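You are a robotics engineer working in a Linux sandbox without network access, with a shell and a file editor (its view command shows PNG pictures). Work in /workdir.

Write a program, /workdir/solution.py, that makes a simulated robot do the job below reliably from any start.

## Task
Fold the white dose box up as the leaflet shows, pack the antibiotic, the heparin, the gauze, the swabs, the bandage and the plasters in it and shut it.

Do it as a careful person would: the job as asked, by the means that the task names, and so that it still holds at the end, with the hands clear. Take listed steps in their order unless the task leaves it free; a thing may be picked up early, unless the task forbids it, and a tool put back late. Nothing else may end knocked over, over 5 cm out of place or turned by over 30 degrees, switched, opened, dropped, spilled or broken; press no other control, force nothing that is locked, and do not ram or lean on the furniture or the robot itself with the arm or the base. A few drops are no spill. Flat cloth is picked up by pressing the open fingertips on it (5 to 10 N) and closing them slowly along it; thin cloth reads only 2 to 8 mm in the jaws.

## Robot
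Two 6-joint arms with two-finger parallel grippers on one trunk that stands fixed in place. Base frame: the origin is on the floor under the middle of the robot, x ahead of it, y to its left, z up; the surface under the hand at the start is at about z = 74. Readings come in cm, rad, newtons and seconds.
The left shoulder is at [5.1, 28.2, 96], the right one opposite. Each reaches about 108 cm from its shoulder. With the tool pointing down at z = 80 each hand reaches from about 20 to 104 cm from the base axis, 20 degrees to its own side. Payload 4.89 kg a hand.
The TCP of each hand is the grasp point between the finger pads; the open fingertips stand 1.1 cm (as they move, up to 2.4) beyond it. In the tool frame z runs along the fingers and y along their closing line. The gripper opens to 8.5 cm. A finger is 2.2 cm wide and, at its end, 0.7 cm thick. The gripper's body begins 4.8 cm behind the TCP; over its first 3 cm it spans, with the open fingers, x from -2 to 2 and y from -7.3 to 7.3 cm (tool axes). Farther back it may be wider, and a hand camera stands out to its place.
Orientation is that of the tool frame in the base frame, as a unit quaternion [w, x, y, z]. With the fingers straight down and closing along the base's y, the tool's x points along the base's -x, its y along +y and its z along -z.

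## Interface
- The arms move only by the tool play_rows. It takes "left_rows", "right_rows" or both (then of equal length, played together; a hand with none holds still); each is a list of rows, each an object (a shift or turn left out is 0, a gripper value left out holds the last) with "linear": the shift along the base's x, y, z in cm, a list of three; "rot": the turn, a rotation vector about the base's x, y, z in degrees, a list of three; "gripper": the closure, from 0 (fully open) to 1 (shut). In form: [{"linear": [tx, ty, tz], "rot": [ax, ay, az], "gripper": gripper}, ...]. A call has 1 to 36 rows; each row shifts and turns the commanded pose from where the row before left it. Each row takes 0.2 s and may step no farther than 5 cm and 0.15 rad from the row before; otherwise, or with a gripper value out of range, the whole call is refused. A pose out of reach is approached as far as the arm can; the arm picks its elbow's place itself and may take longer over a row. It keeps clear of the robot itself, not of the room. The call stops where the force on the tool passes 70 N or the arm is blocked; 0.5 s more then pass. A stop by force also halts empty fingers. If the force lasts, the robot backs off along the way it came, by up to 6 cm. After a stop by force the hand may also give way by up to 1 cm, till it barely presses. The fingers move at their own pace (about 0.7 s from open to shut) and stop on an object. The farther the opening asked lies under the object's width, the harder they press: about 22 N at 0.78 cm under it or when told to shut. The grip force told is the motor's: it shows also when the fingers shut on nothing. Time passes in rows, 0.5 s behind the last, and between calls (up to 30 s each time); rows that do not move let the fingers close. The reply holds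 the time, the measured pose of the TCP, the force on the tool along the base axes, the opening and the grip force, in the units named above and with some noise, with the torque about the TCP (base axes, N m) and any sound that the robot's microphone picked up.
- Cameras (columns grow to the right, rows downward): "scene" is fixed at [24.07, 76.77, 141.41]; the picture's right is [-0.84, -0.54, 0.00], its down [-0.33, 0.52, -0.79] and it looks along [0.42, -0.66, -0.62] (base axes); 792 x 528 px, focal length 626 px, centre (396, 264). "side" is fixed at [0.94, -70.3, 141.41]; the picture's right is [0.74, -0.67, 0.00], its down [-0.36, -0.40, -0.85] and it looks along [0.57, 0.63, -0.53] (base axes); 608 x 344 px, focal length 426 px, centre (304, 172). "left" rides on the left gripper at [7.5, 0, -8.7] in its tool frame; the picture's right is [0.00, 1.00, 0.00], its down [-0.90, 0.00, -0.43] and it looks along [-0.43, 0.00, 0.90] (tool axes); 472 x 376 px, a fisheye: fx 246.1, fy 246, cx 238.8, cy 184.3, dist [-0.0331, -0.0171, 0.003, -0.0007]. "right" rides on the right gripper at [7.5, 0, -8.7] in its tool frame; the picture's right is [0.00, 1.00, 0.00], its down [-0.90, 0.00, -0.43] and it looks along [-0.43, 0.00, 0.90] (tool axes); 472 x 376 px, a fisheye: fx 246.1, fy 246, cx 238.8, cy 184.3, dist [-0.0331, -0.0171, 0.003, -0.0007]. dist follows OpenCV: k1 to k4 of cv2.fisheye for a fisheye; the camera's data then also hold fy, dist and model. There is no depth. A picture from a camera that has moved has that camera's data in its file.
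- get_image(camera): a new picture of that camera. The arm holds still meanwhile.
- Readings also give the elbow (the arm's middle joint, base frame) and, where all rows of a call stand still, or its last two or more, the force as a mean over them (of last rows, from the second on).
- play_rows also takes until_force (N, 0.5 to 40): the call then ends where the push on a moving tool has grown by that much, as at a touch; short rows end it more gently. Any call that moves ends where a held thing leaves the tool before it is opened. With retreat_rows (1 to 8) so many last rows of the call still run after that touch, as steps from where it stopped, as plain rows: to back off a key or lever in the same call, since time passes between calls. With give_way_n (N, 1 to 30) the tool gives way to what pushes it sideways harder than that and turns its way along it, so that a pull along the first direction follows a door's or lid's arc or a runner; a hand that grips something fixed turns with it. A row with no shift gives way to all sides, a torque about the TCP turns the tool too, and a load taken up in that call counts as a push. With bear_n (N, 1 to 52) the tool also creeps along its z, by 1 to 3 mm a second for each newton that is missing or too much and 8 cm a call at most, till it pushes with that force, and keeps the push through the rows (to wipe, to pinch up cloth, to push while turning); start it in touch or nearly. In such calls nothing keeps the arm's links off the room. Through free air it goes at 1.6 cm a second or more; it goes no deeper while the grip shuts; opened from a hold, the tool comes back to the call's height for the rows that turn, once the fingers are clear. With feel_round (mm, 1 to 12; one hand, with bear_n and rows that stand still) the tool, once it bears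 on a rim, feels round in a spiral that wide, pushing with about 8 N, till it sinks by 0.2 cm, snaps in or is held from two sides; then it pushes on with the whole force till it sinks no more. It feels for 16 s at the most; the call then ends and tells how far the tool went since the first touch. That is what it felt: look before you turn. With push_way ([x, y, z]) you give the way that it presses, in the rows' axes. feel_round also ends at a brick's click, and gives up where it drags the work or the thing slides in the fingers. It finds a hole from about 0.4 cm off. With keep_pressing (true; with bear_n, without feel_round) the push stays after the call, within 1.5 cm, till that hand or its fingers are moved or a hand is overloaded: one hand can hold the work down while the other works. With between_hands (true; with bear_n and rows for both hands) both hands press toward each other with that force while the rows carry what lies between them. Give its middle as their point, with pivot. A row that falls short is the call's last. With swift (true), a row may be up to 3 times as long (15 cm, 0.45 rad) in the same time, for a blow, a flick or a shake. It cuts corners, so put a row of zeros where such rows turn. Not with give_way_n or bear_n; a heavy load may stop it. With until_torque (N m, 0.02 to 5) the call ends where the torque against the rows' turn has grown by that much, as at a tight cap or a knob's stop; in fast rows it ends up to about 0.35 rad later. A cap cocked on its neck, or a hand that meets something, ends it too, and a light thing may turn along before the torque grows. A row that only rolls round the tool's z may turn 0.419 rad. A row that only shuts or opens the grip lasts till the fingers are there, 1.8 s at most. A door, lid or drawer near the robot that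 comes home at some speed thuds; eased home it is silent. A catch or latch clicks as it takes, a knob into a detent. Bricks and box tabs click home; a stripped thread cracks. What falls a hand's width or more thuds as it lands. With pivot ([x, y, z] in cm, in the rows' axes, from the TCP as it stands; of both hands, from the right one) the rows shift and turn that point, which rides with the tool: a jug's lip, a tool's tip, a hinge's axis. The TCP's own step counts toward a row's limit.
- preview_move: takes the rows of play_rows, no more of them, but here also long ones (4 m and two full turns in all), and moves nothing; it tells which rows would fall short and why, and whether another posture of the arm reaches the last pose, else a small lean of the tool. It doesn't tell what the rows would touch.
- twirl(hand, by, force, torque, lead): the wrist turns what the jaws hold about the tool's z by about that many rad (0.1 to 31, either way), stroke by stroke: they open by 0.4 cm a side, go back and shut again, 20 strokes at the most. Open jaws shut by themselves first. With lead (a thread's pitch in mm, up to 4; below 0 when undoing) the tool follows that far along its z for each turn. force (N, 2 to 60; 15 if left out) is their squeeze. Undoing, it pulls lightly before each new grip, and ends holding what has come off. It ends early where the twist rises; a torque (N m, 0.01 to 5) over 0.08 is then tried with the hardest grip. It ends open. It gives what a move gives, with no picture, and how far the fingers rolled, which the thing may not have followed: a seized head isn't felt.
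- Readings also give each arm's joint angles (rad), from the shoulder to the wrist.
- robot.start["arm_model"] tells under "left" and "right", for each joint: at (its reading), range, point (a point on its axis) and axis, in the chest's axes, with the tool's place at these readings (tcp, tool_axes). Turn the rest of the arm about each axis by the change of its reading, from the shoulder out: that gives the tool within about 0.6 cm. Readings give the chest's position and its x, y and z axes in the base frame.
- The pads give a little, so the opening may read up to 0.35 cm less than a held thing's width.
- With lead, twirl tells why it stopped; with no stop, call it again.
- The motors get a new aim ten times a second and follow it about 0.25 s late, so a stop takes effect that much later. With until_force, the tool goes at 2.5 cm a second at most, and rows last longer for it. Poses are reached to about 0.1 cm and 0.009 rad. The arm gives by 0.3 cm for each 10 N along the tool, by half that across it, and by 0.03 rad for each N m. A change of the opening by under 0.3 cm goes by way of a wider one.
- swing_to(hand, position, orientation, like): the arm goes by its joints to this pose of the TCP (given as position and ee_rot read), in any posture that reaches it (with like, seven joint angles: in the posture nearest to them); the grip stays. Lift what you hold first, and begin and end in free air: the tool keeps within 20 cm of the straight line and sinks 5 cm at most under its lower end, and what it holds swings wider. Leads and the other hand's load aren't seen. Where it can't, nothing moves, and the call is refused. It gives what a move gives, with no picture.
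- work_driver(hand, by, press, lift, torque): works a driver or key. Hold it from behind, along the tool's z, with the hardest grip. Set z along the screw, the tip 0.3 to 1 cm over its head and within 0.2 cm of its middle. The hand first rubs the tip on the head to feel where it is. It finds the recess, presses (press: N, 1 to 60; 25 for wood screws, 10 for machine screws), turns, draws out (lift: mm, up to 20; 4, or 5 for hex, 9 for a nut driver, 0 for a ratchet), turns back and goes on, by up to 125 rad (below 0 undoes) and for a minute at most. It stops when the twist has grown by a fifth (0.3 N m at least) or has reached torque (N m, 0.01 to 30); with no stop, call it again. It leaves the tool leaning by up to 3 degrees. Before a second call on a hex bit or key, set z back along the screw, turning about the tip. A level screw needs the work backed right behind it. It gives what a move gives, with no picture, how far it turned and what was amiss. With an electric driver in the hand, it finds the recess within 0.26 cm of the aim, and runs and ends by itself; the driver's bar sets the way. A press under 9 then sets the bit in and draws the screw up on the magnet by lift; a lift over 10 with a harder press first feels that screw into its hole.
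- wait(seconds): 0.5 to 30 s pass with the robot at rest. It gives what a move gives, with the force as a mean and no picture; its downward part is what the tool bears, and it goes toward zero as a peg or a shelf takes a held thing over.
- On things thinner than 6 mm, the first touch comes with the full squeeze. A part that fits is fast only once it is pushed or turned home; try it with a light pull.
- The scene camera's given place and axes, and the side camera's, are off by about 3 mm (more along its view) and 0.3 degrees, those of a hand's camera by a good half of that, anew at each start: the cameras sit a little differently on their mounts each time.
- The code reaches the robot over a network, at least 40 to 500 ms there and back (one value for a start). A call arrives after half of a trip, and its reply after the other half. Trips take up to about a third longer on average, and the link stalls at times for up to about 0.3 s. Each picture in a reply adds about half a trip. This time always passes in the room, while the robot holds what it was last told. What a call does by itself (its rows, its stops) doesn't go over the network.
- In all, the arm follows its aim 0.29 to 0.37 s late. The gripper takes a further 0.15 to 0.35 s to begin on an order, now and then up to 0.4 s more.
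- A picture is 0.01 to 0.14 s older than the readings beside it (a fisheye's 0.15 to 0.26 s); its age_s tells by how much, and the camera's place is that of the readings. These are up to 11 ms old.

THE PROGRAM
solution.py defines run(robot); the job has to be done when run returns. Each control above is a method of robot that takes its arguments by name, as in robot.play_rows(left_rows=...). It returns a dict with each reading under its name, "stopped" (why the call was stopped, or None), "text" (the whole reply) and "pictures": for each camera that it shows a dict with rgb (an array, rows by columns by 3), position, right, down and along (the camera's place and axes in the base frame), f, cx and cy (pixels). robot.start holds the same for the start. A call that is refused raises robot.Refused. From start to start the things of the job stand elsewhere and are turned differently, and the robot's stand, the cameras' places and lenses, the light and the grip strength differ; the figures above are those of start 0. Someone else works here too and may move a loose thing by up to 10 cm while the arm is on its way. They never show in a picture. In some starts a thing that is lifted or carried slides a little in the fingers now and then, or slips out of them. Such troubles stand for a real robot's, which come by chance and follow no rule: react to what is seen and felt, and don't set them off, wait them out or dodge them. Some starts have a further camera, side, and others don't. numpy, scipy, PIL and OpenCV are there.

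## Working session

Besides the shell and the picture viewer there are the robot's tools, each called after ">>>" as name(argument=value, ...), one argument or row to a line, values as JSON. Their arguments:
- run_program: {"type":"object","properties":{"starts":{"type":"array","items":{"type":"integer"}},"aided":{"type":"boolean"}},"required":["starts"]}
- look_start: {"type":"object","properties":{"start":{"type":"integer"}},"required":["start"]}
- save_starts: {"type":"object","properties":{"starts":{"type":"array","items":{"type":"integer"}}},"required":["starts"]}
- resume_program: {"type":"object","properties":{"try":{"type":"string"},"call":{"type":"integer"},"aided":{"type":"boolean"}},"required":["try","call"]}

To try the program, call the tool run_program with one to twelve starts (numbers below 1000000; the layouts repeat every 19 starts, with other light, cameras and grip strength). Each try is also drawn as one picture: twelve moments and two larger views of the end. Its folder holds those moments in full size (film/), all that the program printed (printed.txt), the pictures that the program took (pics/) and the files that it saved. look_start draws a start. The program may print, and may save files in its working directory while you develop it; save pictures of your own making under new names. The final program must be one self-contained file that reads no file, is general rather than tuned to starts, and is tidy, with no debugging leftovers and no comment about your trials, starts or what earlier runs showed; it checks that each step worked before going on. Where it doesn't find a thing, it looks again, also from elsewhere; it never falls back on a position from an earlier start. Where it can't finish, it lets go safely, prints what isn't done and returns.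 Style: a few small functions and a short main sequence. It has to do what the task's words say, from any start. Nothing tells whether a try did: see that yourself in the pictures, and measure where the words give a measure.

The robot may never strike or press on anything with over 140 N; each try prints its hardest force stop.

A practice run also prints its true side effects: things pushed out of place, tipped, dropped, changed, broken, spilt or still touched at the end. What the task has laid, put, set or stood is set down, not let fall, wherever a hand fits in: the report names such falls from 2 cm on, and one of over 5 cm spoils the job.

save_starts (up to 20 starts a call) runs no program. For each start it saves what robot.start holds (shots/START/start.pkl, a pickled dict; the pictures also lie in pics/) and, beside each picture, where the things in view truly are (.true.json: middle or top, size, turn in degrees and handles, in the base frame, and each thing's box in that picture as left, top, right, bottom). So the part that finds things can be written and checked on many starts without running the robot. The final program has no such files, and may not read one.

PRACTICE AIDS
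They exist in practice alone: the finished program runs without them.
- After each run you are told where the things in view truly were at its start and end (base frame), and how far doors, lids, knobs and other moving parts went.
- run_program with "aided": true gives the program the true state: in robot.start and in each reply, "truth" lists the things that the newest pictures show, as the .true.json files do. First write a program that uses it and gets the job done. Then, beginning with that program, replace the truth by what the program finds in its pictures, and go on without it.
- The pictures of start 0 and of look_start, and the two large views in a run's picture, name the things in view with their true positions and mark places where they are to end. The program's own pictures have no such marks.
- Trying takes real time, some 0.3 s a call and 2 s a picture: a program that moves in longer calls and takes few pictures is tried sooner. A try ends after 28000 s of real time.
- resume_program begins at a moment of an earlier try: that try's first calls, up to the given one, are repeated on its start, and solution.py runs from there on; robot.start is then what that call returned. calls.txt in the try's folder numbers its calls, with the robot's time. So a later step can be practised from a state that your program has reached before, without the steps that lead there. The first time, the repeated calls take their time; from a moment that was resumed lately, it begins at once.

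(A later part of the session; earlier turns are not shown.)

View /workdir/pack_070_a.png

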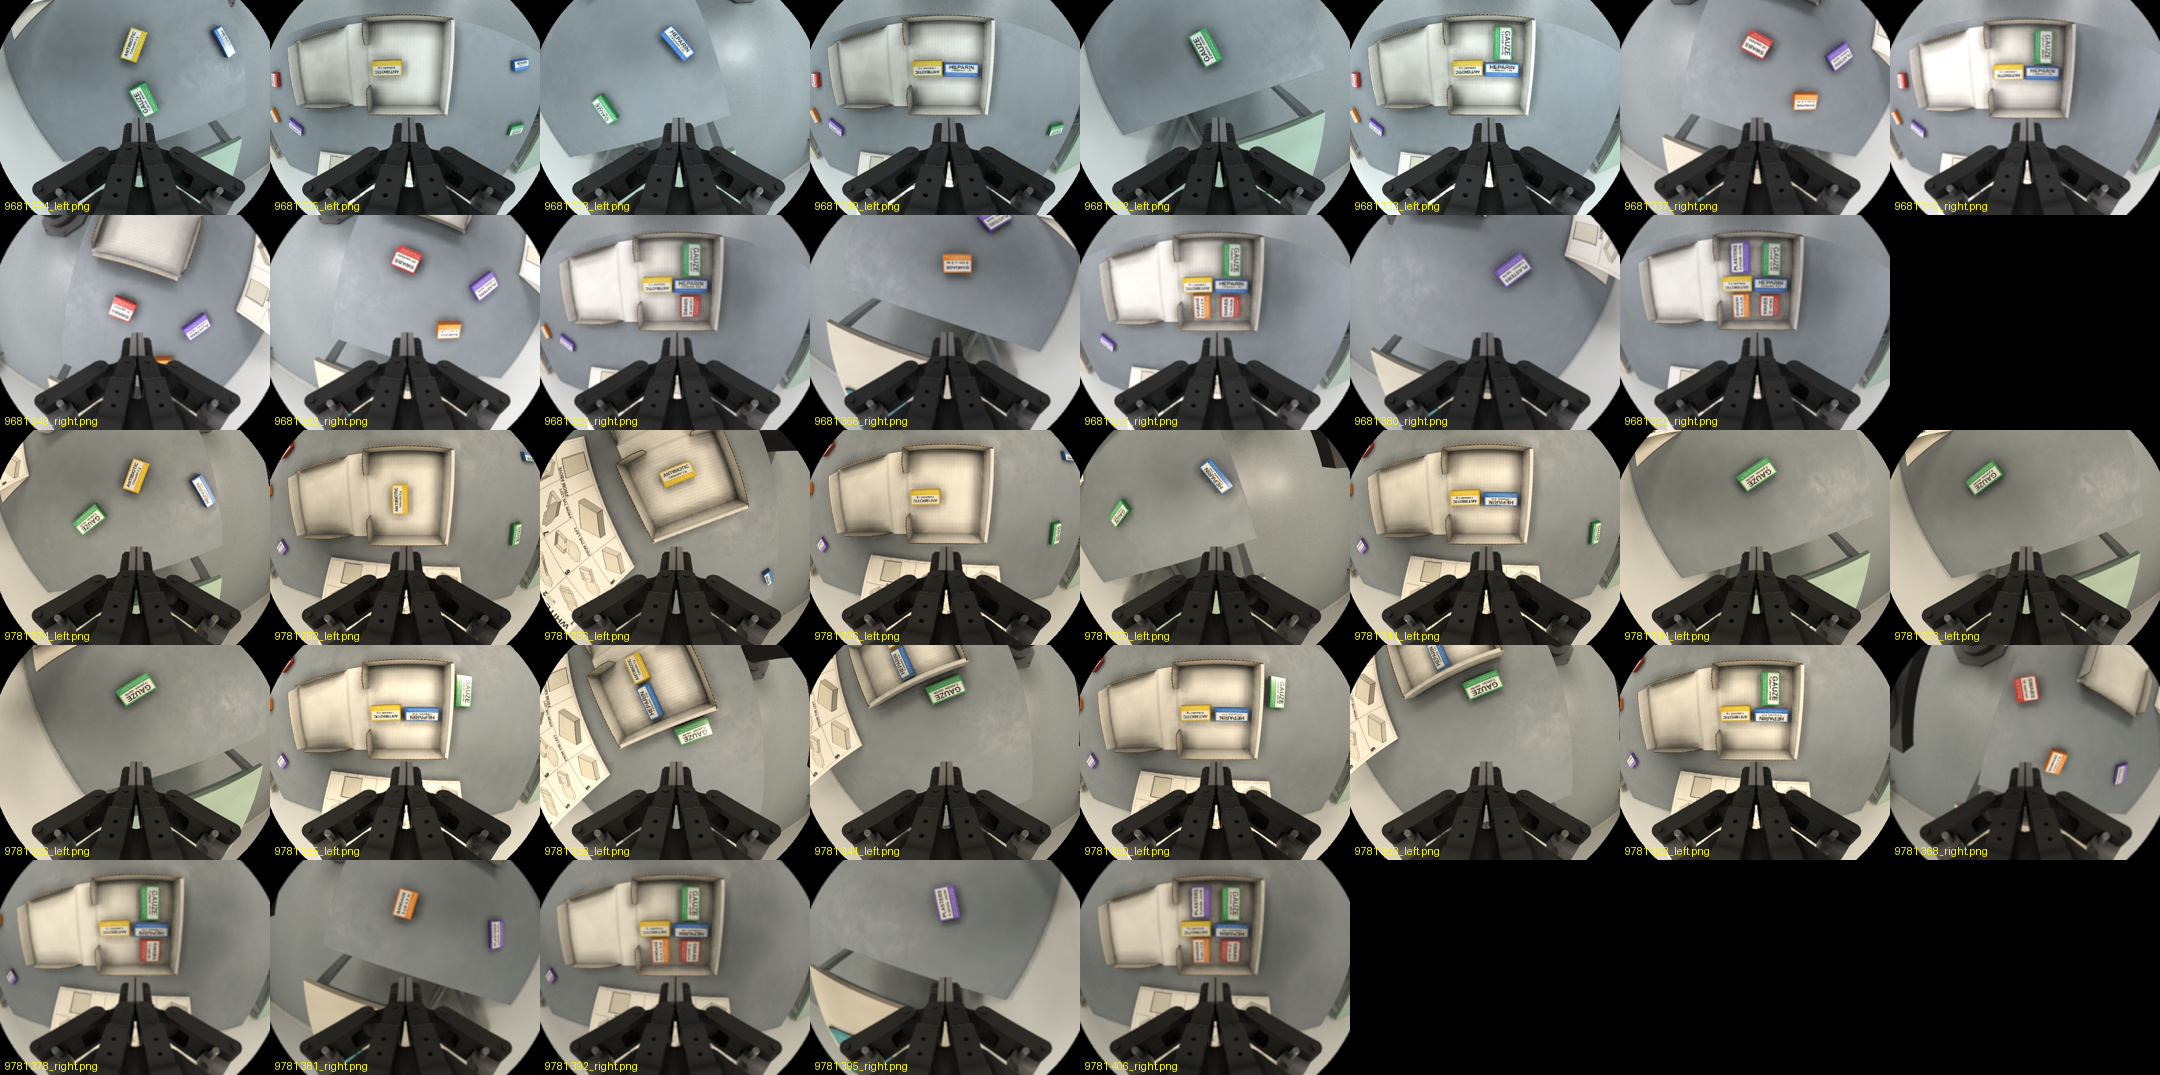

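View /workdir/pack_070_b.png

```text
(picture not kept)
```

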